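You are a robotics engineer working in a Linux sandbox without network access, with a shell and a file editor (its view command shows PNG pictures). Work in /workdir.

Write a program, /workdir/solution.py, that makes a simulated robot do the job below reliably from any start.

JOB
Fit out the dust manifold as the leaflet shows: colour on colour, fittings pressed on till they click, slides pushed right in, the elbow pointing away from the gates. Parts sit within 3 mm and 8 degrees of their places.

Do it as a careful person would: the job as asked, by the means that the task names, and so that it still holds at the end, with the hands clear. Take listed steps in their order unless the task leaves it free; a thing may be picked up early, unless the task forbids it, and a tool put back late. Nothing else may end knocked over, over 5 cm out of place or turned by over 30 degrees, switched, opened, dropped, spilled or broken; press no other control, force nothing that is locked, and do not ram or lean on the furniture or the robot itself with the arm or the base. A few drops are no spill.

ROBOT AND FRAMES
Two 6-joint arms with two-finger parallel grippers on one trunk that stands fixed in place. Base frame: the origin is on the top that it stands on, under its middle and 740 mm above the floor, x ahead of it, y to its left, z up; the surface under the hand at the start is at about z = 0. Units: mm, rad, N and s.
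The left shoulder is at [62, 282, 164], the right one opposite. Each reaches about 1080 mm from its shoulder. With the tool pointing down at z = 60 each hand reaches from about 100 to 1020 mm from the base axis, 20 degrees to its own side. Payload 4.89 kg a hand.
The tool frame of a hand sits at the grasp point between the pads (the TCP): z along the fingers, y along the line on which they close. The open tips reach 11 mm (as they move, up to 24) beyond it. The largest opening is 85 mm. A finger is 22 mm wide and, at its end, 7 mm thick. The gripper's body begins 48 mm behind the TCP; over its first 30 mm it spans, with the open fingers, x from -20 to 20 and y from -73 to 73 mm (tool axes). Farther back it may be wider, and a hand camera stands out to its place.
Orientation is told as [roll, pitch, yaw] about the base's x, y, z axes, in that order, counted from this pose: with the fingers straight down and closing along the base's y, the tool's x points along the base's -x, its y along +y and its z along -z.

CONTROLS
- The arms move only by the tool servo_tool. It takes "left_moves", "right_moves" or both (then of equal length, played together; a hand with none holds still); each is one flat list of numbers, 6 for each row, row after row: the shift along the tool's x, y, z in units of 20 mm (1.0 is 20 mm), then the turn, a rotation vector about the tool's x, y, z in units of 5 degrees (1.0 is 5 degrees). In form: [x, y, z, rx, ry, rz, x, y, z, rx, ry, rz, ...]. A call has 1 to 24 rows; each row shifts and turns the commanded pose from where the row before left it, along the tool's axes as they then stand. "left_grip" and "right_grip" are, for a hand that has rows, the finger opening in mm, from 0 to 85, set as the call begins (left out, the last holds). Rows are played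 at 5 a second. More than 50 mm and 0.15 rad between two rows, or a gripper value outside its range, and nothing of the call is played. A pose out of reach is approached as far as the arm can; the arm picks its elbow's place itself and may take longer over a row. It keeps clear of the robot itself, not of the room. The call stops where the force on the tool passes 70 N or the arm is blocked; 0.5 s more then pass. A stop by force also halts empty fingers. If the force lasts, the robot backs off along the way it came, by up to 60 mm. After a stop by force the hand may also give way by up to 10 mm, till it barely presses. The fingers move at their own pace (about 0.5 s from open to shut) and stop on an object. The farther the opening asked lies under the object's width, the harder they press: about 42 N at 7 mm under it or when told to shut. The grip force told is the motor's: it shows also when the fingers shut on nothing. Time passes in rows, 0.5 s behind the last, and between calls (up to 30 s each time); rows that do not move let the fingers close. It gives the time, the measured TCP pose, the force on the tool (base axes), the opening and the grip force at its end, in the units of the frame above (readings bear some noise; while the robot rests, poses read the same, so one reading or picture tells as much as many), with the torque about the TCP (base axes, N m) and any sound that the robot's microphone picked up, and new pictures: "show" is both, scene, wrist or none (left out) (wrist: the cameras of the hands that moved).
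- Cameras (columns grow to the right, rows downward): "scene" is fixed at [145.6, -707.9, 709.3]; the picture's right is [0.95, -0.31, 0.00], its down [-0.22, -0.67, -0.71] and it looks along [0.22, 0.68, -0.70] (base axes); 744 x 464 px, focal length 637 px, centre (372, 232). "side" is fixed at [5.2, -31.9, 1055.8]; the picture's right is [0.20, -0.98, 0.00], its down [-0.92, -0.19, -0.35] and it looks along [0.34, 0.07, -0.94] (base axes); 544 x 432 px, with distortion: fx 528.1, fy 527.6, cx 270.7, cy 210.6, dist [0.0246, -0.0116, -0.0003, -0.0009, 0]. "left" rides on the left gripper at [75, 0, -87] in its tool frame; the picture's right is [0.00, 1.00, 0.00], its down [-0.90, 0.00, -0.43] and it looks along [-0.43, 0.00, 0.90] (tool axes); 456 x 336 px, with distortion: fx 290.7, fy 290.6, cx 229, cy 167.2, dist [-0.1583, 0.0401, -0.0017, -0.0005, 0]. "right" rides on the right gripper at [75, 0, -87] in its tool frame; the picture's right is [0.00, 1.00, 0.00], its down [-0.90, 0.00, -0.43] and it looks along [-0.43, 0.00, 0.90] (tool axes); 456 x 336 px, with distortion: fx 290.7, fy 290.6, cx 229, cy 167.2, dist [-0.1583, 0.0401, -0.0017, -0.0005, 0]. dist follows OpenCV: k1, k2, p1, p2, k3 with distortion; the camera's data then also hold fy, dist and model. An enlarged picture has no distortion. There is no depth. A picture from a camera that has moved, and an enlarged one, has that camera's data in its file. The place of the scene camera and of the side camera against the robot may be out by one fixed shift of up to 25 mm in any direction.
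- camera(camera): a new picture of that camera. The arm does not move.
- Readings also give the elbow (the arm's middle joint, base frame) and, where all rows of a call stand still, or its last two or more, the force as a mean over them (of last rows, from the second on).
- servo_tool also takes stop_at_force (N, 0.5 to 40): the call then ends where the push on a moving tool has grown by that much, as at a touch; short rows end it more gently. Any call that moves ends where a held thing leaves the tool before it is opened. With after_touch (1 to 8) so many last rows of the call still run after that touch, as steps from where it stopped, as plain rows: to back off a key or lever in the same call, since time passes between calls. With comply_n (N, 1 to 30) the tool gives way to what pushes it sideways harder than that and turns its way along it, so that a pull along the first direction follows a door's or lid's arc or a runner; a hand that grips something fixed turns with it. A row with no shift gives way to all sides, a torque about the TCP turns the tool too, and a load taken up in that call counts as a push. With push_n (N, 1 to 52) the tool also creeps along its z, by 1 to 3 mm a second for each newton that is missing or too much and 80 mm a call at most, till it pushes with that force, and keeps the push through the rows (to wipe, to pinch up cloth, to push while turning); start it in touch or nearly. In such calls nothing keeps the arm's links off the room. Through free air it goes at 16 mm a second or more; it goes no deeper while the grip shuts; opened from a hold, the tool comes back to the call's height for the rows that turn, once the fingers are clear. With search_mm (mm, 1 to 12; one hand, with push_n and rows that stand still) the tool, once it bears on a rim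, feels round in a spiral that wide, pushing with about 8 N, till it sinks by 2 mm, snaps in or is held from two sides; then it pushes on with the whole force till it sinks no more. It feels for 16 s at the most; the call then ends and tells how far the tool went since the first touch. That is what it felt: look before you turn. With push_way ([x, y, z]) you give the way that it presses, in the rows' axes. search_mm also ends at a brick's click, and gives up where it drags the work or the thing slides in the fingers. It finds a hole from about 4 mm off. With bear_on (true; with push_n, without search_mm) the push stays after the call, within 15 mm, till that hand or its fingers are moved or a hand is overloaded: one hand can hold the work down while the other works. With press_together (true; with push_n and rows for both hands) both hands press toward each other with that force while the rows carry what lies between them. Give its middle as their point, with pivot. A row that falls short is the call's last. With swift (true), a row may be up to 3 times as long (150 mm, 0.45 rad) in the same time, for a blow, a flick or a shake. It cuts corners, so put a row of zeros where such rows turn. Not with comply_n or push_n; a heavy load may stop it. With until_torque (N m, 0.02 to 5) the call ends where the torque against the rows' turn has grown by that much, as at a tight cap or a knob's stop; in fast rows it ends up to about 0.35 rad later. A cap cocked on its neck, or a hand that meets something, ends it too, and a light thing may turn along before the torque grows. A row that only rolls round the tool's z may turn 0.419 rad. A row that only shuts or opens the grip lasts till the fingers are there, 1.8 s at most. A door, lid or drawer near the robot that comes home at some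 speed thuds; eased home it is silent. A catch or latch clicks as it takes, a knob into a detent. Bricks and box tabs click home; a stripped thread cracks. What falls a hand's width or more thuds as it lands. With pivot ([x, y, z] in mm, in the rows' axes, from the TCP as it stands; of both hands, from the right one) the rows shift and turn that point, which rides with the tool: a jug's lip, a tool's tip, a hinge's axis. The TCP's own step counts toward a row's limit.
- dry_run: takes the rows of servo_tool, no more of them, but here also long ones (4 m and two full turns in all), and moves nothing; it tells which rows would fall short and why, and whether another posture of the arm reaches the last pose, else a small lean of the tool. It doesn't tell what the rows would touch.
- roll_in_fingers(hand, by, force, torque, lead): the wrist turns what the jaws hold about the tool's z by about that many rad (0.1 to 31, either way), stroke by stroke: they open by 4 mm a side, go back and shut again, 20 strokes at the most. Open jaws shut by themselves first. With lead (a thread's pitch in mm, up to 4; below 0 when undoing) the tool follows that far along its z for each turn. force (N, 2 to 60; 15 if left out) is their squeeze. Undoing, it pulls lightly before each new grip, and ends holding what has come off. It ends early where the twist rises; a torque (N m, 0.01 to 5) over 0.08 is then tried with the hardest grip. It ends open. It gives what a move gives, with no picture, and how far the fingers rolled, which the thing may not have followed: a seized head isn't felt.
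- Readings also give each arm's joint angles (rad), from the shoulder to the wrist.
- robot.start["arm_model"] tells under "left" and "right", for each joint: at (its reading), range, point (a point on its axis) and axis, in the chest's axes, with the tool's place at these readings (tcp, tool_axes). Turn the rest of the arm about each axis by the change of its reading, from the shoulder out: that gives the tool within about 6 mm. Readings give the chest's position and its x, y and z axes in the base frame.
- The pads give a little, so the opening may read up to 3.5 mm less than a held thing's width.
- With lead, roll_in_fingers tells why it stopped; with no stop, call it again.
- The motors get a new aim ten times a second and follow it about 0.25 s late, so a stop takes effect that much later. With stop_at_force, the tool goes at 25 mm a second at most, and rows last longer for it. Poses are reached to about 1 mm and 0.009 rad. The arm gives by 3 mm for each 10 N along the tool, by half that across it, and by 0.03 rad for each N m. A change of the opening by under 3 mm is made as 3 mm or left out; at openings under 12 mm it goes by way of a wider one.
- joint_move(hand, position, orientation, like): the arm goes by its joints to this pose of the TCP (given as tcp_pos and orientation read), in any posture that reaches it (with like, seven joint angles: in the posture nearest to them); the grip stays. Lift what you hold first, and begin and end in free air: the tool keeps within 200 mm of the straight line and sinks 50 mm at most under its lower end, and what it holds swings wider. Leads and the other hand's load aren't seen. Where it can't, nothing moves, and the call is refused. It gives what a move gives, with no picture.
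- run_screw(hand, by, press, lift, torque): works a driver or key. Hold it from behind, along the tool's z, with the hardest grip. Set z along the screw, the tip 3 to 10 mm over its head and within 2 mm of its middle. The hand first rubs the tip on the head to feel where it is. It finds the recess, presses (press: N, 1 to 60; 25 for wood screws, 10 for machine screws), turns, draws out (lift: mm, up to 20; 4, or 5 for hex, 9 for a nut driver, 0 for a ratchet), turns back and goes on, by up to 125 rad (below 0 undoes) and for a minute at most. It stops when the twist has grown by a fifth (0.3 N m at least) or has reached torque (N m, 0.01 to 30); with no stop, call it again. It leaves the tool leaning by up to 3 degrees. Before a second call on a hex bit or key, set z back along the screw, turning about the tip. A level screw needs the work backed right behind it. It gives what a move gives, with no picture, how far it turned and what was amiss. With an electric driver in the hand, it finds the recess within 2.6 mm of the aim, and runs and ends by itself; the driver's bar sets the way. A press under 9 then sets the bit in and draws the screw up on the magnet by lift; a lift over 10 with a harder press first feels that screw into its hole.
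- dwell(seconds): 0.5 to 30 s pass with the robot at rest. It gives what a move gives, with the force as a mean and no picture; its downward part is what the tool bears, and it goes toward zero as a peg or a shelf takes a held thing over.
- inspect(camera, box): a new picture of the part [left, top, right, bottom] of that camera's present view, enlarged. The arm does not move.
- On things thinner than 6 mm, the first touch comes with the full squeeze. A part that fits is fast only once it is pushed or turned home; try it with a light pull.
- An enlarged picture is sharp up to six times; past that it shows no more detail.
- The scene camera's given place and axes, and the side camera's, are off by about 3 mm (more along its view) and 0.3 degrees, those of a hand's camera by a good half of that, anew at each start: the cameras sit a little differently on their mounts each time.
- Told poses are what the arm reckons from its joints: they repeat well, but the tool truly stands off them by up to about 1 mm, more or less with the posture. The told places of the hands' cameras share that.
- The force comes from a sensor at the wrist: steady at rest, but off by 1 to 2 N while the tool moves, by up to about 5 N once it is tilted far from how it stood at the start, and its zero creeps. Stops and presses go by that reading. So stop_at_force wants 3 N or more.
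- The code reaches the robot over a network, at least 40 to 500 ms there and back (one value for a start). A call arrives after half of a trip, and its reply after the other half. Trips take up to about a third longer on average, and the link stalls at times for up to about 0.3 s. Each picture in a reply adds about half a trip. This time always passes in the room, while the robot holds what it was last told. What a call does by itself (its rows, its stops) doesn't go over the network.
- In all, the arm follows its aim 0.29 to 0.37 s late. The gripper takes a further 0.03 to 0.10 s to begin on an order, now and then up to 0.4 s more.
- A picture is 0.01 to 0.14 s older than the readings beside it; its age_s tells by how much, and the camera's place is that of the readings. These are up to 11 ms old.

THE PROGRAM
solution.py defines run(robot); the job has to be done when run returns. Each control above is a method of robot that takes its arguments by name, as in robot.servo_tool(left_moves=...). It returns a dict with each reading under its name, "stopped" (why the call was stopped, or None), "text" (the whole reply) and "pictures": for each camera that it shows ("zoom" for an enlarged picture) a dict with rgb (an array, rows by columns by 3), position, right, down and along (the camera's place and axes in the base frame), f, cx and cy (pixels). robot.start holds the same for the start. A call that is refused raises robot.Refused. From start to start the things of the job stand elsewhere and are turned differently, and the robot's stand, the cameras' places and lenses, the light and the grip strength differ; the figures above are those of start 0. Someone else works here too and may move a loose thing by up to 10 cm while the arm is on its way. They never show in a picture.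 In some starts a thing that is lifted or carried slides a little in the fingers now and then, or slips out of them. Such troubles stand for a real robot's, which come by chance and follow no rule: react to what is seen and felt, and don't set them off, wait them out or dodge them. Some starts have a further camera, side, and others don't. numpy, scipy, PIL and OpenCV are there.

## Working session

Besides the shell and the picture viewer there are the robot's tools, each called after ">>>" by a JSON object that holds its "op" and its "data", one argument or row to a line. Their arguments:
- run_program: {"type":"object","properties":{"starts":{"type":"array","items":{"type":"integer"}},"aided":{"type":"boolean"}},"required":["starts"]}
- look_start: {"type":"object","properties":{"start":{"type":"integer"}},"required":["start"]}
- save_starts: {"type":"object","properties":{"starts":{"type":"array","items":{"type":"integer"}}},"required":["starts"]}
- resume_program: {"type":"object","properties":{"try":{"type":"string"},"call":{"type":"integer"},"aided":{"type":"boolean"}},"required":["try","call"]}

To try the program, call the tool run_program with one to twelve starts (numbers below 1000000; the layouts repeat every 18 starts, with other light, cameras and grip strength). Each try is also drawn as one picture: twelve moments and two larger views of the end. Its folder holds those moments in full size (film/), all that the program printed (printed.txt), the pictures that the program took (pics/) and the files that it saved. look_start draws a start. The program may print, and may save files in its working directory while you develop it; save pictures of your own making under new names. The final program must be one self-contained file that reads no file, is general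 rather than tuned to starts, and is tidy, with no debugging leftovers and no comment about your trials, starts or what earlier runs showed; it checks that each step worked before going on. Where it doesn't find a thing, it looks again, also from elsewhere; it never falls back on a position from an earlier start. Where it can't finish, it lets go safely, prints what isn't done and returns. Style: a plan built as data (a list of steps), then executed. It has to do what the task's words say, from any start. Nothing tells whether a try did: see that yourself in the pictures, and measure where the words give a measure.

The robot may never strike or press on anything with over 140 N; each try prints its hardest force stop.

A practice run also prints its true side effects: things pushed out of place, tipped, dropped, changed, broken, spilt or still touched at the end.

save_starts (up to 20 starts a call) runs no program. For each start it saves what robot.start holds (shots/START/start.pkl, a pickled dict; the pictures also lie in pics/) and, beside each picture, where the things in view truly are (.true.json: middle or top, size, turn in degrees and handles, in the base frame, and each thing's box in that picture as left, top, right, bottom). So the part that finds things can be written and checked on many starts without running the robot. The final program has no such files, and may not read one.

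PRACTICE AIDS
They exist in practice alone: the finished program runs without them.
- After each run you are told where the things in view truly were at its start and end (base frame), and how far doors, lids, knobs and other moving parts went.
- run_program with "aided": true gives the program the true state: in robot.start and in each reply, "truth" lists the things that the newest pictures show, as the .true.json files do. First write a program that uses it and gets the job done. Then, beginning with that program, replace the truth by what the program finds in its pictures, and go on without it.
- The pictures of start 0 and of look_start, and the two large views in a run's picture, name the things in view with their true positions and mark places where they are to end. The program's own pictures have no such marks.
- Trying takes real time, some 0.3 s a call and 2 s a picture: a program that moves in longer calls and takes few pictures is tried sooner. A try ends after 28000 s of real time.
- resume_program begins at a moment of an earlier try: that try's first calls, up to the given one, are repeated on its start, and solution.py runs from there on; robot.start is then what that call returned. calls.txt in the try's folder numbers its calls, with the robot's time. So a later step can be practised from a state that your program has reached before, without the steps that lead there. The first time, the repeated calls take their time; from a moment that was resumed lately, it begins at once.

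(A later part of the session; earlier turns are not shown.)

>>> {"op": "run_program", "data": {
  "starts": [229,230,231,232,233,234,235,236,237,238,239,240],
  "aided": false
}}

```text
start 229: the program ran to its end; ended at 673 s after 372 calls; force stops 0; side effects: none; picture: runs/046_start229/film.png
truly, at the start (base frame, mm): manifold base middle [327.0, -94.0, 37.0], turned -83.0 degrees; gate slide middle [237.0, -315.0, 29.0], turned -90.0 degrees; gate slide middle [325.0, -315.0, 29.0], turned -90.0 degrees; gate slide middle [413.0, -315.0, 29.0], turned -90.0 degrees; red blast gate middle [325.0, 175.0, 29.0], turned -90.0 degrees; red hose cuff middle [462.0, 252.0, 31.0], turned 120.0 degrees; yellow blast gate middle [422.0, 149.0, 29.0], turned -55.0 degrees; yellow hose cuff middle [141.0, 283.0, 25.0], turned -36.0 degrees; blue blast gate middle [224.0, 136.0, 29.0], turned -29.0 degrees; blue hose cuff middle [278.0, 324.0, 30.0], turned 89.0 degrees; outlet elbow middle [484.0, -415.0, 23.0], turned -25.0 degrees; blanking cap middle [260.0, -398.0, 18.0], turned -94.0 degrees; blanking cap middle [325.0, -405.0, 18.0], turned -90.0 degrees; leaflet middle [598.0, -119.0, 133.0], turned -88.0 degrees; gate board middle [325.0, 220.0, 5.0], turned -90.0 degrees; slide board middle [325.0, -360.0, 9.0], turned -90.0 degrees
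truly, at the end (base frame, mm): manifold base middle [327.0, -94.0, 37.0], turned -83.0 degrees; gate slide middle [270.0, -11.0, 90.0], turned -83.0 degrees; gate slide middle [281.0, -100.0, 90.0], turned -82.0 degrees; gate slide middle [293.0, -190.0, 90.0], turned -83.0 degrees; red blast gate middle [280.0, -9.0, 82.0], turned -83.0 degrees; red hose cuff middle [280.0, -9.0, 114.0], turned 89.0 degrees; yellow blast gate middle [292.0, -98.0, 82.0], turned -82.0 degrees; yellow hose cuff middle [292.0, -98.0, 114.0], turned -104.0 degrees; blue blast gate middle [303.0, -188.0, 82.0], turned -83.0 degrees; blue hose cuff middle [303.0, -188.0, 114.0], turned -22.0 degrees; outlet elbow middle [385.0, -87.0, 96.0], turned -83.0 degrees; blanking cap middle [386.0, -177.0, 71.0], turned -137.0 degrees; blanking cap middle [364.0, 1.0, 71.0], turned -58.0 degrees; slide board middle [325.0, -360.0, 9.0], turned -90.0 degrees

start 230: the program ran to its end; ended at 672 s after 378 calls; force stops 0; side effects: none; picture: runs/046_start230/film.png
truly, at the start (base frame, mm): manifold base middle [299.0, -97.0, 37.0], turned -11.0 degrees; gate slide middle [258.0, -350.0, 29.0], turned -97.0 degrees; gate slide middle [344.0, -358.0, 29.0], turned 55.0 degrees; gate slide middle [433.0, -370.0, 29.0], turned -97.0 degrees; red blast gate middle [325.0, 125.0, 29.0], turned -90.0 degrees; red hose cuff middle [408.0, 253.0, 34.0], turned 39.0 degrees; yellow blast gate middle [461.0, 138.0, 27.0], turned -109.0 degrees; yellow hose cuff middle [97.0, 146.0, 25.0], turned 24.0 degrees; blue blast gate middle [204.0, 74.0, 26.0], turned 123.0 degrees; blue hose cuff middle [271.0, 251.0, 34.0], turned -36.0 degrees; outlet elbow middle [461.0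, -479.0, 28.0], turned -19.0 degrees; blanking cap middle [248.0, -440.0, 18.0], turned -97.0 degrees; blanking cap middle [336.0, -450.0, 18.0], turned -97.0 degrees; leaflet middle [606.0, -104.0, 133.0], turned -89.0 degrees; gate board middle [325.0, 170.0, 5.0], turned -90.0 degrees; slide board middle [341.0, -405.0, 9.0], turned -97.0 degrees
truly, at the end (base frame, mm): manifold base middle [299.0, -97.0, 37.0], turned -11.0 degrees; gate slide middle [202.0, -124.0, 90.0], turned -11.0 degrees; gate slide middle [379.0, -160.0, 90.0], turned -11.0 degrees; gate slide middle [290.0, -142.0, 90.0], turned -11.0 degrees; red blast gate middle [204.0, -114.0, 82.0], turned -11.0 degrees; red hose cuff middle [204.0, -114.0, 114.0], turned 11.0 degrees; yellow blast gate middle [292.0, -132.0, 82.0], turned -11.0 degrees; yellow hose cuff middle [292.0, -132.0, 114.0], turned -32.0 degrees; blue blast gate middle [380.0, -150.0, 82.0], turned -11.0 degrees; blue hose cuff middle [380.0, -150.0, 114.0], turned -65.0 degrees; outlet elbow middle [311.0, -40.0, 96.0], turned -13.0 degrees; blanking cap middle [397.0, -67.0, 71.0], turned -47.0 degrees; blanking cap middle [221.0, -32.0, 71.0], turned -19.0 degrees; slide board middle [341.0, -405.0, 9.0], turned -97.0 degrees

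start 231: the program ran to its end; ended at 765 s after 441 calls; force stops 0; side effects: none; picture: runs/046_start231/film.png
truly, at the start (base frame, mm): manifold base middle [304.0, -85.0, 37.0], turned -77.0 degrees; gate slide middle [187.0, -315.0, 29.0], turned -90.0 degrees; gate slide middle [275.0, -315.0, 29.0], turned -90.0 degrees; gate slide middle [363.0, -315.0, 29.0], turned -90.0 degrees; red blast gate middle [274.0, 188.0, 29.0], turned 32.0 degrees; red hose cuff middle [348.0, 282.0, 34.0], turned 145.0 degrees; yellow blast gate middle [396.0, 175.0, 29.0], turned 161.0 degrees; yellow hose cuff middle [-19.0, 185.0, 25.0], turned -87.0 degrees; blue blast gate middle [173.0, 148.0, 29.0], turned -178.0 degrees; blue hose cuff middle [275.0, 265.0, 34.0], turned -90.0 degrees; outlet elbow middle [438.0, -449.0, 25.0], turned 4.0 degrees; blanking cap middle [229.0, -386.0, 18.0], turned -53.0 degrees; blanking cap middle [316.0, -401.0, 18.0], turned 170.0 degrees; leaflet middle [542.0, -124.0, 133.0], turned -92.0 degrees; gate board middle [275.0, 220.0, 5.0], turned -90.0 degrees; slide board middle [275.0, -360.0, 9.0], turned -90.0 degrees
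truly, at the end (base frame, mm): manifold base middle [304.0, -85.0, 37.0], turned -77.0 degrees; gate slide middle [278.0, -183.0, 90.0], turned -77.0 degrees; gate slide middle [239.0, -7.0, 90.0], turned -77.0 degrees; gate slide middle [259.0, -95.0, 90.0], turned -77.0 degrees; red blast gate middle [249.0, -5.0, 82.0], turned -77.0 degrees; red hose cuff middle [249.0, -5.0, 114.0], turned 93.0 degrees; yellow blast gate middle [268.0, -93.0, 82.0], turned -77.0 degrees; yellow hose cuff middle [268.0, -93.0, 114.0], turned -44.0 degrees; blue blast gate middle [288.0, -181.0, 82.0], turned -77.0 degrees; blue hose cuff middle [288.0, -181.0, 114.0], turned -138.0 degrees; outlet elbow middle [360.0, -72.0, 96.0], turned -78.0 degrees; blanking cap middle [370.0, -162.0, 71.0], turned -27.0 degrees; blanking cap middle [331.0, 13.0, 71.0], turned -180.0 degrees; slide board middle [275.0, -360.0, 9.0], turned -90.0 degrees
red gate: the red gate slipped out of the fingers
red gate: the fingers stopped short of the red gate
red gate: the red gate is not where it was

start 232: the program ran to its end; ended at 588 s after 386 calls; force stops 0; side effects: none; picture: runs/046_start232/film.png
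truly, at the start (base frame, mm): manifold base middle [364.0, -15.0, 37.0], turned -118.0 degrees; gate slide middle [283.0, -252.0, 29.0], turned -97.0 degrees; gate slide middle [385.0, -239.0, 26.0], turned -63.0 degrees; gate slide middle [503.0, -267.0, 19.0], turned 3.0 degrees; red blast gate middle [375.0, 225.0, 29.0], turned -90.0 degrees; red hose cuff middle [461.0, 379.0, 30.0], turned -17.0 degrees; yellow blast gate middle [463.0, 225.0, 29.0], turned -90.0 degrees; yellow hose cuff middle [123.0, 185.0, 25.0], turned -51.0 degrees; blue blast gate middle [285.0, 247.0, 29.0], turned 95.0 degrees; blue hose cuff middle [300.0, 346.0, 34.0], turned 85.0 degrees; outlet elbow middle [453.0, -367.0, 30.0], turned -55.0 degrees; blanking cap middle [273.0, -341.0, 18.0], turned -97.0 degrees; blanking cap middle [363.0, -323.0, 18.0], turned 101.0 degrees; leaflet middle [648.0, 19.0, 133.0], turned -93.0 degrees; gate board middle [375.0, 270.0, 5.0], turned -90.0 degrees; slide board middle [365.0, -307.0, 9.0], turned -97.0 degrees
truly, at the end (base frame, mm): manifold base middle [364.0, -15.0, 37.0], turned -118.0 degrees; gate slide middle [281.0, -73.0, 90.0], turned -118.0 degrees; gate slide middle [366.0, 86.0, 90.0], turned -118.0 degrees; gate slide middle [323.0, 6.0, 90.0], turned -118.0 degrees; red blast gate middle [375.0, 81.0, 82.0], turned -118.0 degrees; red hose cuff middle [375.0, 81.0, 114.0], turned 63.0 degrees; yellow blast gate middle [333.0, 2.0, 82.0], turned -118.0 degrees; yellow hose cuff middle [333.0, 2.0, 114.0], turned -93.0 degrees; blue blast gate middle [290.0, -77.0, 82.0], turned -118.0 degrees; blue hose cuff middle [290.0, -77.0, 114.0], turned 72.0 degrees; outlet elbow middle [416.0, -42.0, 96.0], turned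 -118.0 degrees; blanking cap middle [364.0, -117.0, 71.0], turned -47.0 degrees; blanking cap middle [449.0, 42.0, 71.0], turned 118.0 degrees; slide board middle [365.0, -307.0, 9.0], turned -97.0 degrees
elbow: the elbow is not where it was

start 233: the program ran to its end; ended at 684 s after 367 calls; force stops 0; side effects: none; picture: runs/046_start233/film.png
truly, at the start (base frame, mm): manifold base middle [244.0, -51.0, 37.0], turned 177.0 degrees; gate slide middle [187.0, -315.0, 29.0], turned -90.0 degrees; gate slide middle [276.0, -254.0, 17.0], turned -92.0 degrees; gate slide middle [399.0, -289.0, 22.0], turned 94.0 degrees; red blast gate middle [294.0, 144.0, 29.0], turned 44.0 degrees; red hose cuff middle [355.0, 245.0, 34.0], turned -2.0 degrees; yellow blast gate middle [388.0, 134.0, 27.0], turned -4.0 degrees; yellow hose cuff middle [56.0, 166.0, 25.0], turned 130.0 degrees; blue blast gate middle [184.0, 148.0, 29.0], turned -7.0 degrees; blue hose cuff middle [357.0, 325.0, 30.0], turned -117.0 degrees; outlet elbow middle [407.0, -444.0, 27.0], turned -2.0 degrees; blanking cap middle [205.0, -396.0, 18.0], turned -122.0 degrees; blanking cap middle [275.0, -405.0, 18.0], turned -90.0 degrees; leaflet middle [559.0, -98.0, 133.0], turned -90.0 degrees; gate board middle [275.0, 220.0, 5.0], turned -90.0 degrees; slide board middle [275.0, -360.0, 9.0], turned -90.0 degrees
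truly, at the end (base frame, mm): manifold base middle [244.0, -52.0, 37.0], turned 177.0 degrees; gate slide middle [156.0, -1.0, 90.0], turned 177.0 degrees; gate slide middle [336.0, -10.0, 90.0], turned 177.0 degrees; gate slide middle [246.0, -5.0, 90.0], turned 177.0 degrees; red blast gate middle [335.0, -20.0, 82.0], turned 177.0 degrees; red hose cuff middle [335.0, -20.0, 114.0], turned -56.0 degrees; yellow blast gate middle [246.0, -16.0, 82.0], turned 177.0 degrees; yellow hose cuff middle [246.0, -16.0, 114.0], turned 145.0 degrees; blue blast gate middle [156.0, -12.0, 82.0], turned 177.0 degrees; blue hose cuff middle [156.0, -12.0, 114.0], turned -157.0 degrees; outlet elbow middle [241.0, -110.0, 96.0], turned 176.0 degrees; blanking cap middle [152.0, -96.0, 71.0], turned -96.0 degrees; blanking cap middle [332.0, -104.0, 71.0], turned -18.0 degrees; slide board middle [275.0, -360.0, 9.0], turned -90.0 degrees

start 234: the program ran to its end; ended at 642 s after 385 calls; force stops 0; side effects: none; picture: runs/046_start234/film.png
truly, at the start (base frame, mm): manifold base middle [292.0, 65.0, 37.0], turned 172.0 degrees; gate slide middle [233.0, -235.0, 29.0], turned 174.0 degrees; gate slide middle [315.0, -221.0, 29.0], turned -92.0 degrees; gate slide middle [403.0, -224.0, 29.0], turned -92.0 degrees; red blast gate middle [338.0, 324.0, 29.0], turned 11.0 degrees; red hose cuff middle [465.0, 360.0, 30.0], turned -4.0 degrees; yellow blast gate middle [424.0, 214.0, 25.0], turned -93.0 degrees; yellow hose cuff middle [181.0, 378.0, 30.0], turned -60.0 degrees; blue blast gate middle [218.0, 214.0, 25.0], turned -3.0 degrees; blue hose cuff middle [378.0, 406.0, 34.0], turned -36.0 degrees; outlet elbow middle [430.0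, -343.0, 29.0], turned -9.0 degrees; blanking cap middle [224.0, -307.0, 18.0], turned -92.0 degrees; blanking cap middle [312.0, -163.0, 15.0], turned -94.0 degrees; leaflet middle [584.0, 50.0, 133.0], turned -86.0 degrees; gate board middle [325.0, 320.0, 5.0], turned -90.0 degrees; slide board middle [314.0, -266.0, 9.0], turned -92.0 degrees
truly, at the end (base frame, mm): manifold base middle [292.0, 65.0, 37.0], turned 172.0 degrees; gate slide middle [388.0, 98.0, 90.0], turned 172.0 degrees; gate slide middle [299.0, 110.0, 90.0], turned 172.0 degrees; gate slide middle [210.0, 123.0, 90.0], turned 172.0 degrees; red blast gate middle [386.0, 88.0, 82.0], turned 172.0 degrees; red hose cuff middle [386.0, 88.0, 114.0], turned -67.0 degrees; yellow blast gate middle [297.0, 100.0, 82.0], turned 172.0 degrees; yellow hose cuff middle [297.0, 100.0, 114.0], turned -136.0 degrees; blue blast gate middle [208.0, 112.0, 82.0], turned 172.0 degrees; blue hose cuff middle [208.0, 112.0, 114.0], turned -65.0 degrees; outlet elbow middle [284.0, 7.0, 96.0], turned 172.0 degrees; blanking cap middle [197.0, 29.0, 71.0], turned -35.0 degrees; blanking cap middle [375.0, 5.0, 71.0], turned -104.0 degrees; gate board middle [325.0, 320.0, 5.0], turned -90.0 degrees
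red cuff: the red cuff is not where it was

start 235: the program ran to its end; ended at 633 s after 395 calls; force stops 0; side effects: none; picture: runs/046_start235/film.png
truly, at the start (base frame, mm): manifold base middle [261.0, -15.0, 37.0], turned -86.0 degrees; gate slide middle [186.0, -238.0, 29.0], turned -97.0 degrees; gate slide middle [274.0, -249.0, 29.0], turned -97.0 degrees; gate slide middle [361.0, -260.0, 29.0], turned -97.0 degrees; red blast gate middle [285.0, 225.0, 29.0], turned -94.0 degrees; red hose cuff middle [371.0, 342.0, 34.0], turned 79.0 degrees; yellow blast gate middle [394.0, 215.0, 29.0], turned 102.0 degrees; yellow hose cuff middle [107.0, 285.0, 25.0], turned 20.0 degrees; blue blast gate middle [163.0, 212.0, 29.0], turned 41.0 degrees; blue hose cuff middle [279.0, 359.0, 34.0], turned -13.0 degrees; outlet elbow middle [358.0, -406.0, 27.0], turned -62.0 degrees; blanking cap middle [200.0, -306.0, 18.0], turned -108.0 degrees; blanking cap middle [263.0, -339.0, 18.0], turned -97.0 degrees; leaflet middle [542.0, -13.0, 133.0], turned -90.0 degrees; gate board middle [288.0, 270.0, 5.0], turned -94.0 degrees; slide board middle [269.0, -294.0, 9.0], turned -97.0 degrees
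truly, at the end (base frame, mm): manifold base middle [261.0, -15.0, 37.0], turned -86.0 degrees; gate slide middle [209.0, 71.0, 90.0], turned -86.0 degrees; gate slide middle [215.0, -19.0, 90.0], turned -86.0 degrees; gate slide middle [221.0, -108.0, 90.0], turned -86.0 degrees; red blast gate middle [219.0, 72.0, 82.0], turned -86.0 degrees; red hose cuff middle [219.0, 72.0, 114.0], turned -8.0 degrees; yellow blast gate middle [225.0, -17.0, 82.0], turned -86.0 degrees; yellow hose cuff middle [225.0, -17.0, 114.0], turned -22.0 degrees; blue blast gate middle [231.0, -107.0, 82.0], turned -86.0 degrees; blue hose cuff middle [231.0, -107.0, 114.0], turned -109.0 degrees; outlet elbow middle [319.0, -12.0, 96.0], turned -87.0 degrees; blanking cap middle [315.0, -102.0, 71.0], turned -76.0 degrees; blanking cap middle [303.0, 78.0, 71.0], turned -19.0 degrees

start 236: the program ran to its end; ended at 681 s after 368 calls; force stops 0; side effects: none; picture: runs/046_start236/film.png
truly, at the start (base frame, mm): manifold base middle [266.0, -31.0, 37.0], turned 126.0 degrees; gate slide middle [186.0, -265.0, 29.0], turned -90.0 degrees; gate slide middle [277.0, -277.0, 30.0], turned 2.0 degrees; gate slide middle [399.0, -276.0, 22.0], turned 101.0 degrees; red blast gate middle [293.0, 239.0, 29.0], turned -178.0 degrees; red hose cuff middle [396.0, 287.0, 34.0], turned 86.0 degrees; yellow blast gate middle [399.0, 190.0, 26.0], turned 158.0 degrees; yellow hose cuff middle [86.0, 234.0, 25.0], turned -139.0 degrees; blue blast gate middle [187.0, 225.0, 29.0], turned -90.0 degrees; blue hose cuff middle [235.0, 377.0, 30.0], turned 173.0 degrees; outlet elbow middle [472.0, -373.0, 20.0], turned -3.0 degrees; blanking cap middle [187.0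, -355.0, 18.0], turned -90.0 degrees; blanking cap middle [275.0, -355.0, 18.0], turned -90.0 degrees; leaflet middle [556.0, -47.0, 133.0], turned -89.0 degrees; gate board middle [275.0, 270.0, 5.0], turned -90.0 degrees; slide board middle [275.0, -310.0, 9.0], turned -90.0 degrees
truly, at the end (base frame, mm): manifold base middle [265.0, -31.0, 37.0], turned 125.0 degrees; gate slide middle [355.0, -78.0, 90.0], turned 125.0 degrees; gate slide middle [303.0, -5.0, 90.0], turned 125.0 degrees; gate slide middle [251.0, 69.0, 90.0], turned 125.0 degrees; red blast gate middle [347.0, -84.0, 82.0], turned 125.0 degrees; red hose cuff middle [347.0, -84.0, 114.0], turned 29.0 degrees; yellow blast gate middle [295.0, -11.0, 82.0], turned 125.0 degrees; yellow hose cuff middle [295.0, -11.0, 114.0], turned -151.0 degrees; blue blast gate middle [243.0, 63.0, 82.0], turned 125.0 degrees; blue hose cuff middle [243.0, 63.0, 114.0], turned 79.0 degrees; outlet elbow middle [218.0, -65.0, 96.0], turned 125.0 degrees; blanking cap middle [174.0, 14.0, 71.0], turned -26.0 degrees; blanking cap middle [278.0, -133.0, 71.0], turned -35.0 degrees; slide board middle [275.0, -310.0, 9.0], turned -90.0 degrees
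yellow gate's slide: the slide 2 is not where it was

start 237: the program ran to its end; ended at 686 s after 376 calls; force stops 0; side effects: none; picture: runs/046_start237/film.png
truly, at the start (base frame, mm): manifold base middle [337.0, -68.0, 37.0], turned -92.0 degrees; gate slide middle [243.0, -301.0, 29.0], turned -88.0 degrees; gate slide middle [331.0, -297.0, 29.0], turned -88.0 degrees; gate slide middle [419.0, -294.0, 29.0], turned -88.0 degrees; red blast gate middle [315.0, 239.0, 29.0], turned -65.0 degrees; red hose cuff middle [419.0, 322.0, 31.0], turned 81.0 degrees; yellow blast gate middle [448.0, 167.0, 29.0], turned 158.0 degrees; yellow hose cuff middle [187.0, 280.0, 31.0], turned 7.0 degrees; blue blast gate middle [213.0, 154.0, 29.0], turned -93.0 degrees; blue hose cuff middle [410.0, 251.0, 34.0], turned 5.0 degrees; outlet elbow middle [413.0, -358.0, 29.0], turned -63.0 degrees; blanking cap middle [267.0, -374.0, 18.0], turned 53.0 degrees; blanking cap middle [335.0, -387.0, 18.0], turned -88.0 degrees; leaflet middle [596.0, -67.0, 133.0], turned -90.0 degrees; slide board middle [334.0, -342.0, 9.0], turned -88.0 degrees; gate board middle [325.0, 220.0, 5.0], turned -90.0 degrees
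truly, at the end (base frame, mm): manifold base middle [336.0, -68.0, 37.0], turned -92.0 degrees; gate slide middle [293.0, 24.0, 90.0], turned -92.0 degrees; gate slide middle [287.0, -156.0, 90.0], turned -94.0 degrees; gate slide middle [290.0, -66.0, 90.0], turned -92.0 degrees; red blast gate middle [304.0, 24.0, 82.0], turned -92.0 degrees; red hose cuff middle [304.0, 24.0, 114.0], turned 1.0 degrees; yellow blast gate middle [300.0, -66.0, 82.0], turned -92.0 degrees; yellow hose cuff middle [300.0, -66.0, 114.0], turned 55.0 degrees; blue blast gate middle [297.0, -156.0, 82.0], turned -93.0 degrees; blue hose cuff middle [297.0, -156.0, 114.0], turned -40.0 degrees; outlet elbow middle [394.0, -70.0, 96.0], turned -92.0 degrees; blanking cap middle [381.0, -159.0, 71.0], turned 98.0 degrees; blanking cap middle [388.0, 21.0, 71.0], turned -60.0 degrees; slide board middle [333.0, -342.0, 9.0], turned -88.0 degrees
yellow gate's slide: the slide 1 slipped out of the fingers

start 238: the program ran to its end; ended at 560 s after 374 calls; force stops 0; side effects: none; picture: runs/046_start238/film.png
truly, at the start (base frame, mm): manifold base middle [342.0, -64.0, 37.0], turned -12.0 degrees; gate slide middle [295.0, -257.0, 29.0], turned -96.0 degrees; gate slide middle [383.0, -267.0, 29.0], turned -96.0 degrees; gate slide middle [470.0, -277.0, 29.0], turned -96.0 degrees; red blast gate middle [379.0, 161.0, 25.0], turned 11.0 degrees; red hose cuff middle [490.0, 378.0, 29.0], turned 52.0 degrees; yellow blast gate middle [463.0, 225.0, 29.0], turned -90.0 degrees; yellow hose cuff middle [201.0, 336.0, 25.0], turned -89.0 degrees; blue blast gate middle [283.0, 216.0, 29.0], turned 31.0 degrees; blue hose cuff middle [375.0, 315.0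, 34.0], turned -90.0 degrees; outlet elbow middle [475.0, -388.0, 30.0], turned -161.0 degrees; blanking cap middle [286.0, -347.0, 18.0], turned -96.0 degrees; blanking cap middle [384.0, -349.0, 18.0], turned -47.0 degrees; leaflet middle [640.0, -59.0, 133.0], turned -90.0 degrees; gate board middle [375.0, 270.0, 5.0], turned -90.0 degrees; slide board middle [378.0, -312.0, 9.0], turned -96.0 degrees
truly, at the end (base frame, mm): manifold base middle [342.0, -64.0, 37.0], turned -12.0 degrees; gate slide middle [333.0, -109.0, 90.0], turned -12.0 degrees; gate slide middle [421.0, -127.0, 90.0], turned -12.0 degrees; gate slide middle [244.0, -91.0, 90.0], turned -13.0 degrees; red blast gate middle [247.0, -81.0, 82.0], turned -12.0 degrees; red hose cuff middle [247.0, -81.0, 114.0], turned 68.0 degrees; yellow blast gate middle [335.0, -99.0, 82.0], turned -12.0 degrees; yellow hose cuff middle [335.0, -99.0, 114.0], turned 35.0 degrees; blue blast gate middle [423.0, -117.0, 82.0], turned -12.0 degrees; blue hose cuff middle [423.0, -117.0, 114.0], turned -98.0 degrees; outlet elbow middle [354.0, -7.0, 96.0], turned -12.0 degrees; blanking cap middle [440.0, -35.0, 71.0], turned -50.0 degrees; blanking cap middle [264.0, 2.0, 71.0], turned -13.0 degrees; slide board middle [378.0, -312.0, 9.0], turned -96.0 degrees
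red cuff: the red cuff is not where it was

start 239: the program ran to its end; ended at 599 s after 371 calls; force stops 0; side effects: none; picture: runs/046_start239/film.png
truly, at the start (base frame, mm): manifold base middle [347.0, -5.0, 37.0], turned -165.0 degrees; gate slide middle [287.0, -265.0, 29.0], turned -90.0 degrees; gate slide middle [384.0, -194.0, 12.0], turned -93.0 degrees; gate slide middle [479.0, -264.0, 29.0], turned -42.0 degrees; red blast gate middle [375.0, 225.0, 29.0], turned -90.0 degrees; red hose cuff middle [304.0, 327.0, 34.0], turned -15.0 degrees; yellow blast gate middle [490.0, 179.0, 27.0], turned 141.0 degrees; yellow hose cuff middle [171.0, 330.0, 25.0], turned 73.0 degrees; blue blast gate middle [276.0, 184.0, 29.0], turned 50.0 degrees; blue hose cuff middle [473.0, 297.0, 34.0], turned -125.0 degrees; outlet elbow middle [518.0, -334.0, 25.0], turned 111.0 degrees; blanking cap middle [305.0, -208.0, 15.0], turned -180.0 degrees; blanking cap middle [320.0, -343.0, 18.0], turned -157.0 degrees; slide board middle [375.0, -310.0, 9.0], turned -90.0 degrees; gate board middle [375.0, 270.0, 5.0], turned -90.0 degrees; leaflet middle [657.0, 7.0, 133.0], turned -90.0 degrees
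truly, at the end (base frame, mm): manifold base middle [347.0, -5.0, 37.0], turned -165.0 degrees; gate slide middle [249.0, 17.0, 90.0], turned -166.0 degrees; gate slide middle [423.0, 62.0, 90.0], turned -166.0 degrees; gate slide middle [336.0, 39.0, 90.0], turned -166.0 degrees; red blast gate middle [425.0, 52.0, 82.0], turned -165.0 degrees; red hose cuff middle [425.0, 52.0, 114.0], turned -62.0 degrees; yellow blast gate middle [338.0, 29.0, 82.0], turned -165.0 degrees; yellow hose cuff middle [338.0, 29.0, 114.0], turned 74.0 degrees; blue blast gate middle [251.0, 7.0, 82.0], turned -165.0 degrees; blue hose cuff middle [251.0, 7.0, 114.0], turned 173.0 degrees; outlet elbow middle [362.0, -62.0, 96.0], turned -166.0 degrees; blanking cap middle [446.0, -29.0, 71.0], turned 163.0 degrees; blanking cap middle [272.0, -75.0, 71.0], turned -108.0 degrees; slide board middle [375.0, -310.0, 9.0], turned -90.0 degrees

start 240: the program ran to its end; ended at 790 s after 439 calls; force stops 0; side effects: none; picture: runs/046_start240/film.png
truly, at the start (base frame, mm): manifold base middle [238.0, -29.0, 37.0], turned 122.0 degrees; gate slide middle [174.0, -270.0, 29.0], turned 148.0 degrees; gate slide middle [275.0, -265.0, 29.0], turned -90.0 degrees; gate slide middle [402.0, -258.0, 21.0], turned -11.0 degrees; red blast gate middle [275.0, 225.0, 29.0], turned -90.0 degrees; red hose cuff middle [415.0, 341.0, 30.0], turned -54.0 degrees; yellow blast gate middle [363.0, 225.0, 29.0], turned -90.0 degrees; yellow hose cuff middle [51.0, 265.0, 25.0], turned -16.0 degrees; blue blast gate middle [187.0, 225.0, 29.0], turned -90.0 degrees; blue hose cuff middle [275.0, 315.0, 34.0], turned -90.0 degrees; outlet elbow middle [359.0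, -408.0, 27.0], turned -54.0 degrees; blanking cap middle [187.0, -355.0, 18.0], turned -90.0 degrees; blanking cap middle [275.0, -355.0, 18.0], turned -90.0 degrees; leaflet middle [543.0, 24.0, 133.0], turned -94.0 degrees; slide board middle [275.0, -310.0, 9.0], turned -90.0 degrees; gate board middle [275.0, 270.0, 5.0], turned -90.0 degrees
truly, at the end (base frame, mm): manifold base middle [238.0, -29.0, 37.0], turned 122.0 degrees; gate slide middle [229.0, 72.0, 90.0], turned 122.0 degrees; gate slide middle [277.0, -5.0, 90.0], turned 122.0 degrees; gate slide middle [325.0, -81.0, 90.0], turned 122.0 degrees; red blast gate middle [316.0, -86.0, 82.0], turned 122.0 degrees; red hose cuff middle [316.0, -86.0, 114.0], turned -55.0 degrees; yellow blast gate middle [268.0, -10.0, 82.0], turned 122.0 degrees; yellow hose cuff middle [268.0, -10.0, 114.0], turned -72.0 degrees; blue blast gate middle [221.0, 67.0, 82.0], turned 122.0 degrees; blue hose cuff middle [221.0, 67.0, 114.0], turned -139.0 degrees; outlet elbow middle [189.0, -59.0, 96.0], turned 122.0 degrees; blanking cap middle [149.0, 22.0, 71.0], turned -57.0 degrees; blanking cap middle [245.0, -130.0, 71.0], turned -59.0 degrees; slide board middle [275.0, -310.0, 9.0], turned -90.0 degrees
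left cap: the cap 2 slipped out of the fingers
red gate: the red gate slipped out of the fingers
red gate's slide: the slide 1 slipped out of the fingers
red gate's slide: the slide 2 slipped out of the fingers
blue gate's slide: the slide 1 slipped out of the fingers
```

```bash
cd /workdir; ls runs/046_start231 runs/046_start231/film | head -40; grep -n "SPIGOT_X\|FRONT_ROW\|BACK_ROW\|BASE_TOP" src/20_parts.py | head; cat > tmp/chk046.py <<'E'
import re, numpy as np
T = """229: base 327 -94 37 -83; slide 270 -11 90 -83; slide 281 -100 90 -82; slide 293 -190 90 -83; rg 280 -9 82 -83; rc 280 -9 114 0; yg 292 -98 82 -82; yc 292 -98 114 0; bg 303 -188 82 -83; bc 303 -188 114 0; elbow 385 -87 96 -83; cap 386 -177 71 0; cap 364 1 71 0
230: base 299 -97 37 -11; slide 202 -124 90 -11; slide 379 -160 90 -11; slide 290 -142 90 -11; rg 204 -114 82 -11; rc 204 -114 114 0; yg 292 -132 82 -11; yc 292 -132 114 0; bg 380 -150 82 -11; bc 380 -150 114 0; elbow 311 -40 96 -13; cap 397 -67 71 0; cap 221 -32 71 0
231: base 304 -85 37 -77; slide 278 -183 90 -77; slide 239 -7 90 -77; slide 259 -95 90 -77; rg 249 -5 82 -77; rc 249 -5 114 0; yg 268 -93 82 -77; yc 268 -93 114 0; bg 288 -181 82 -77; bc 288 -181 114 0; elbow 360 -72 96 -78; cap 370 -162 71 0; cap 331 13 71 0
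232: base 364 -15 37 -118; slide 281 -73 90 -118; slide 366 86 90 -118; slide 323 6 90 -118; rg 375 81 82 -118; rc 375 81 114 0; yg 333 2 82 -118; yc 333 2 114 0; bg 290 -77 82 -118; bc 290 -77 114 0; elbow 416 -42 96 -118; cap 364 -117 71 0; cap 449 42 71 0
233: base 244 -52 37 177; slide 156 -1 90 177; slide 336 -10 90 177; slide 246 -5 90 177; rg 335 -20 82 177; rc 335 -20 114 0; yg 246 -16 82 177; yc 246 -16 114 0; bg 156 -12 82 177; bc 156 -12 114 0; elbow 241 -110 96 176; cap 152 -96 71 0; cap 332 -104 71 0
234: base 292 65 37 172; slide 388 98 90 172; slide 299 110 90 172; slide 210 123 90 172; rg 386 88 82 172; rc 386 88 114 0; yg 297 100 82 172; yc 297 100 114 0; bg 208 112 82 172; bc 208 112 114 0; elbow 284 7 96 172; cap 197 29 71 0; cap 375 5 71 0
235: base 261 -15 37 -86; slide 209 71 90 -86; slide 215 -19 90 -86; slide 221 -108 90 -86; rg 219 72 82 -86; rc 219 72 114 0; yg 225 -17 82 -86; yc 225 -17 114 0; bg 231 -107 82 -86; bc 231 -107 114 0; elbow 319 -12 96 -87; cap 315 -102 71 0; cap 303 78 71 0
236: base 265 -31 37 125; slide 355 -78 90 125; slide 303 -5 90 125; slide 251 69 90 125; rg 347 -84 82 125; rc 347 -84 114 0; yg 295 -11 82 125; yc 295 -11 114 0; bg 243 63 82 125; bc 243 63 114 0; elbow 218 -65 96 125; cap 174 14 71 0; cap 278 -133 71 0
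237: base 336 -68 37 -92; slide 293 24 90 -92; slide 287 -156 90 -94; slide 290 -66 90 -92; rg 304 24 82 -92; rc 304 24 114 0; yg 300 -66 82 -92; yc 300 -66 114 0; bg 297 -156 82 -93; bc 297 -156 114 0; elbow 394 -70 96 -92; cap 381 -159 71 0; cap 388 21 71 0
238: base 342 -64 37 -12; slide 333 -109 90 -12; slide 421 -127 90 -12; slide 244 -91 90 -13; rg 247 -81 82 -12; rc 247 -81 114 0; yg 335 -99 82 -12; yc 335 -99 114 0; bg 423 -117 82 -12; bc 423 -117 114 0; elbow 354 -7 96 -12; cap 440 -35 71 0; cap 264 2 71 0
239: base 347 -5 37 -165; slide 249 17 90 -166; slide 423 62 90 -166; slide 336 39 90 -166; rg 425 52 82 -165; rc 425 52 114 0; yg 338 29 82 -165; yc 338 29 114 0; bg 251 7 82 -165; bc 251 7 114 0; elbow 362 -62 96 -166; cap 446 -29 71 0; cap 272 -75 71 0
240: base 238 -29 37 122; slide 229 72 90 122; slide 277 -5 90 122; slide 325 -81 90 122; rg 316 -86 82 122; rc 316 -86 114 0; yg 268 -10 82 122; yc 268 -10 114 0; bg 221 67 82 122; bc 221 67 114 0; elbow 189 -59 96 122; cap 149 22 71 0; cap 245 -130 71 0"""
for line in T.splitlines():
    n, rest = line.split(': ')
    it = [(w.split()[0], np.array(w.split()[1:], float)) for w in rest.split('; ')]
    b = it[0][1]; a = np.radians(b[3]); R = np.array([[np.cos(a), np.sin(a)], [-np.sin(a), np.cos(a)]])
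    out = []
    for k, v in it[1:]:
        p = R @ (v[:2] - b[:2])
        out.append(f"{k}({p[0]:.0f},{p[1]:.0f}" + (f",{(v[3]-b[3]+180)%360-180:+.0f}°)" if k in ('slide','rg','yg','bg','elbow') else ")"))
    print(n, ' '.join(out))
E
python3 tmp/chk046.py
```

```text
runs/046_start231:
calls.txt
film
film.png
pics
printed.txt
solution.py

runs/046_start231/film:
00_0s.png
01_40s.png
02_68s.png
03_112s.png
04_143s.png
05_198s.png
06_245s.png
07_340s.png
08_420s.png
09_582s.png
10_682s.png
11_765s.png
8:BASE_TOP = 62
10:SPIGOT_X = (-90, 0, 90)
11:FRONT_ROW, BACK_ROW = -36, 48
24:    shape.box((-149.7, -84.8, 0), (149.7, 84.8, BASE_TOP))
25:    for x in SPIGOT_X:
26:        add_spigot(shape, x, FRONT_ROW, BASE_TOP)
27:        add_spigot(shape, x, BACK_ROW, BASE_TOP)
28:        shape.box((x - 24.2, -6.8, BASE_TOP), (x + 24.2, 0.2, BASE_TOP + 5.6))
229 slide(-89,-46,+0°) slide(0,-46,+1°) slide(91,-45,+0°) rg(-90,-36,+0°) rc(-90,-36) yg(-0,-35,+1°) yc(-0,-35) bg(90,-35,+0°) bc(90,-35) elbow(0,58,+0°) cap(90,48) cap(-90,48)
230 slide(-90,-45,+0°) slide(91,-47,+0°) slide(-0,-46,+0°) rg(-90,-35,+0°) rc(-90,-35) yg(-0,-36,+0°) yc(-0,-36) bg(90,-37,+0°) bc(90,-37) elbow(1,58,-2°) cap(90,48) cap(-89,49)
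231 slide(90,-47,+0°) slide(-91,-46,+0°) slide(-0,-46,+0°) rg(-90,-36,+0°) rc(-90,-36) yg(-0,-37,+0°) yc(-0,-37) bg(90,-37,+0°) bc(90,-37) elbow(-0,57,-1°) cap(90,47) cap(-89,48)
232 slide(90,-46,+0°) slide(-90,-46,+0°) slide(1,-46,+0°) rg(-90,-35,+0°) rc(-90,-35) yg(-0,-35,+0°) yc(-0,-35) bg(89,-36,+0°) bc(89,-36) elbow(-1,59,+0°) cap(90,48) cap(-90,48)
233 slide(91,-46,+0°) slide(-90,-47,+0°) slide(0,-47,+0°) rg(-89,-37,+0°) rc(-89,-37) yg(-0,-36,+0°) yc(-0,-36) bg(90,-35,+0°) bc(90,-35) elbow(-0,58,-1°) cap(90,49) cap(-91,47)
234 slide(-90,-46,+0°) slide(-1,-46,+0°) slide(89,-46,+0°) rg(-90,-36,+0°) rc(-90,-36) yg(-0,-35,+0°) yc(-0,-35) bg(90,-35,+0°) bc(90,-35) elbow(-0,59,+0°) cap(89,49) cap(-91,48)
235 slide(-89,-46,+0°) slide(1,-46,+0°) slide(90,-46,+0°) rg(-90,-36,+0°) rc(-90,-36) yg(-1,-36,+0°) yc(-1,-36) bg(90,-36,+0°) bc(90,-36) elbow(1,58,-1°) cap(91,48) cap(-90,48)
236 slide(-90,-47,+0°) slide(-0,-46,+0°) slide(90,-46,+0°) rg(-90,-37,+0°) rc(-90,-37) yg(-1,-36,+0°) yc(-1,-36) bg(90,-36,+0°) bc(90,-36) elbow(-1,58,+0°) cap(89,49) cap(-91,48)
237 slide(-90,-46,+0°) slide(90,-46,-2°) slide(-0,-46,+0°) rg(-91,-35,+0°) rc(-91,-35) yg(-1,-36,+0°) yc(-1,-36) bg(89,-36,-1°) bc(89,-36) elbow(-0,58,+0°) cap(89,48) cap(-91,49)
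238 slide(1,-46,+0°) slide(90,-45,+0°) slide(-90,-47,-1°) rg(-89,-36,+0°) rc(-89,-36) yg(0,-36,+0°) yc(0,-36) bg(90,-35,+0°) bc(90,-35) elbow(-0,58,+0°) cap(90,49) cap(-90,48)
239 slide(89,-47,-1°) slide(-91,-45,-1°) slide(-1,-45,-1°) rg(-90,-35,+0°) rc(-90,-35) yg(-0,-35,+0°) yc(-0,-35) bg(90,-36,+0°) bc(90,-36) elbow(0,59,-1°) cap(-89,49) cap(91,48)
240 slide(90,-46,+0°) slide(-0,-46,+0°) slide(-90,-46,+0°) rg(-90,-36,+0°) rc(-90,-36) yg(0,-36,+0°) yc(0,-36) bg(90,-36,+0°) bc(90,-36) elbow(1,57,+0°) cap(90,48) cap(-89,48)
```

View /workdir/runs/046_start240/film.png

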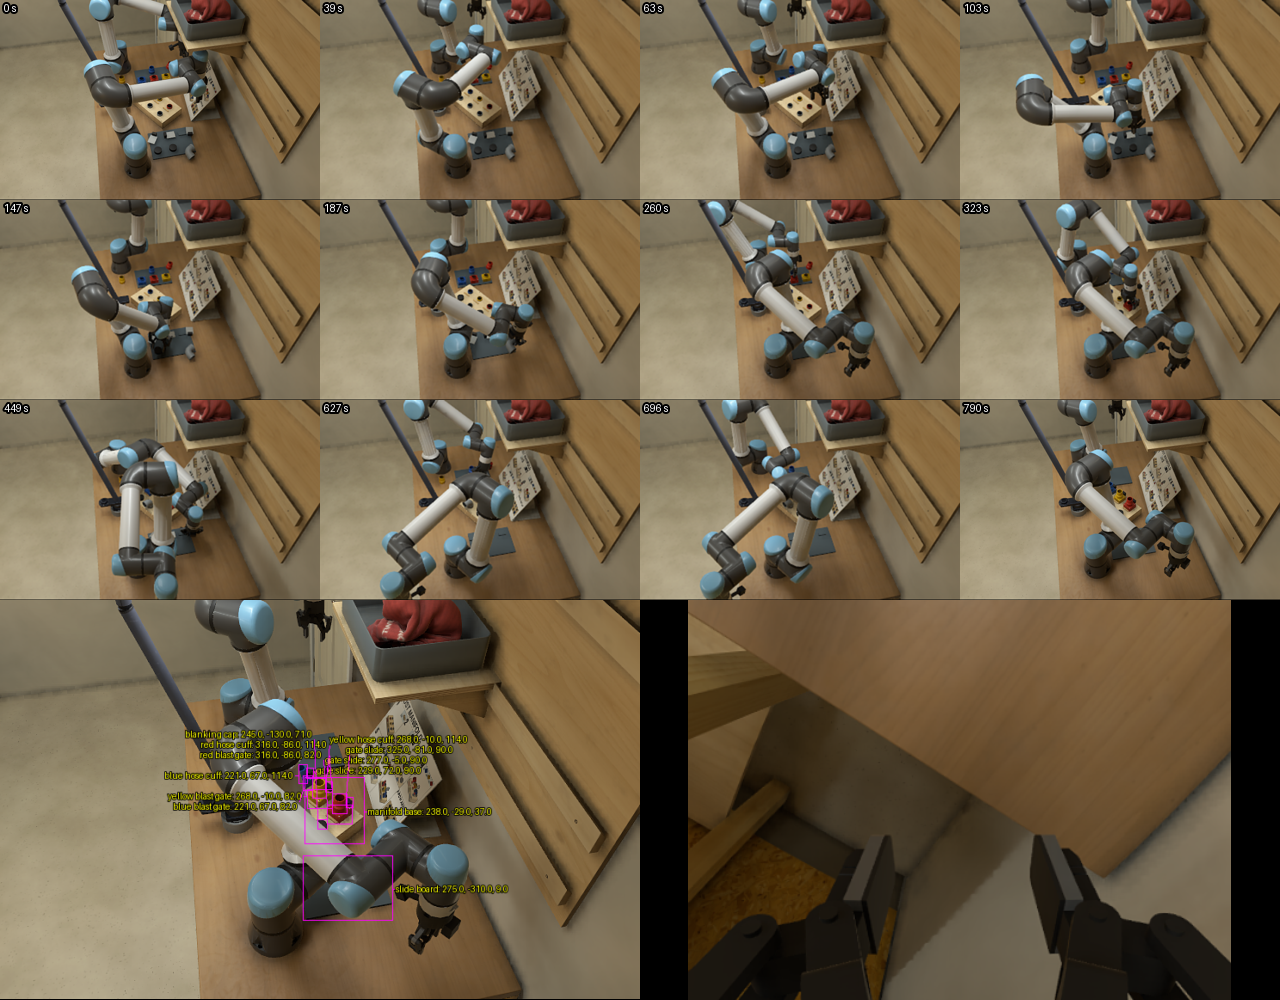

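View /workdir/runs/046_start231/film.png

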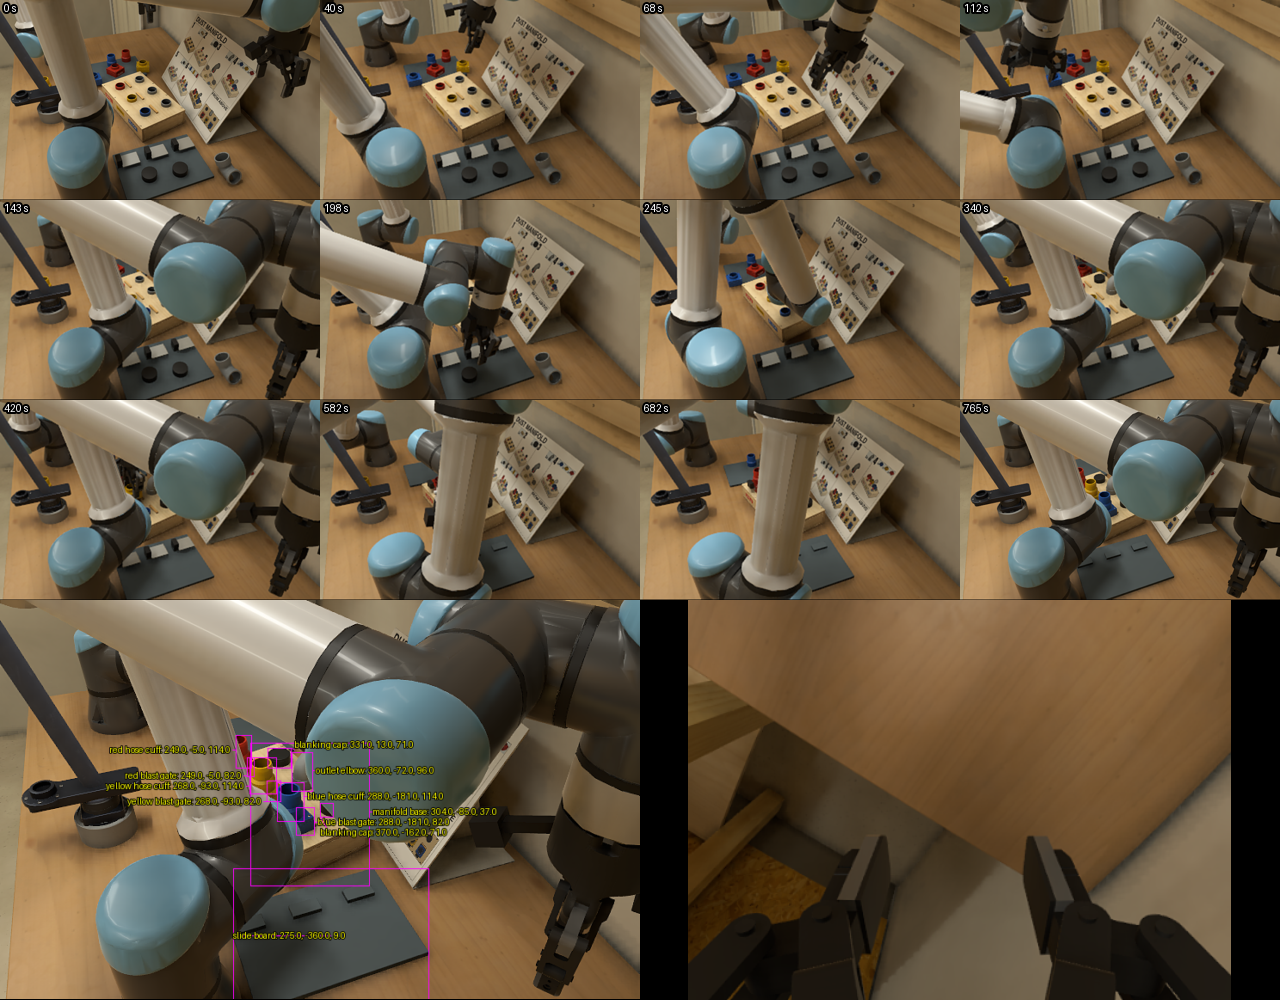

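```bash
cd /workdir; cmp solution.py dev/sol_run045.py && echo same
```

```text
same
```

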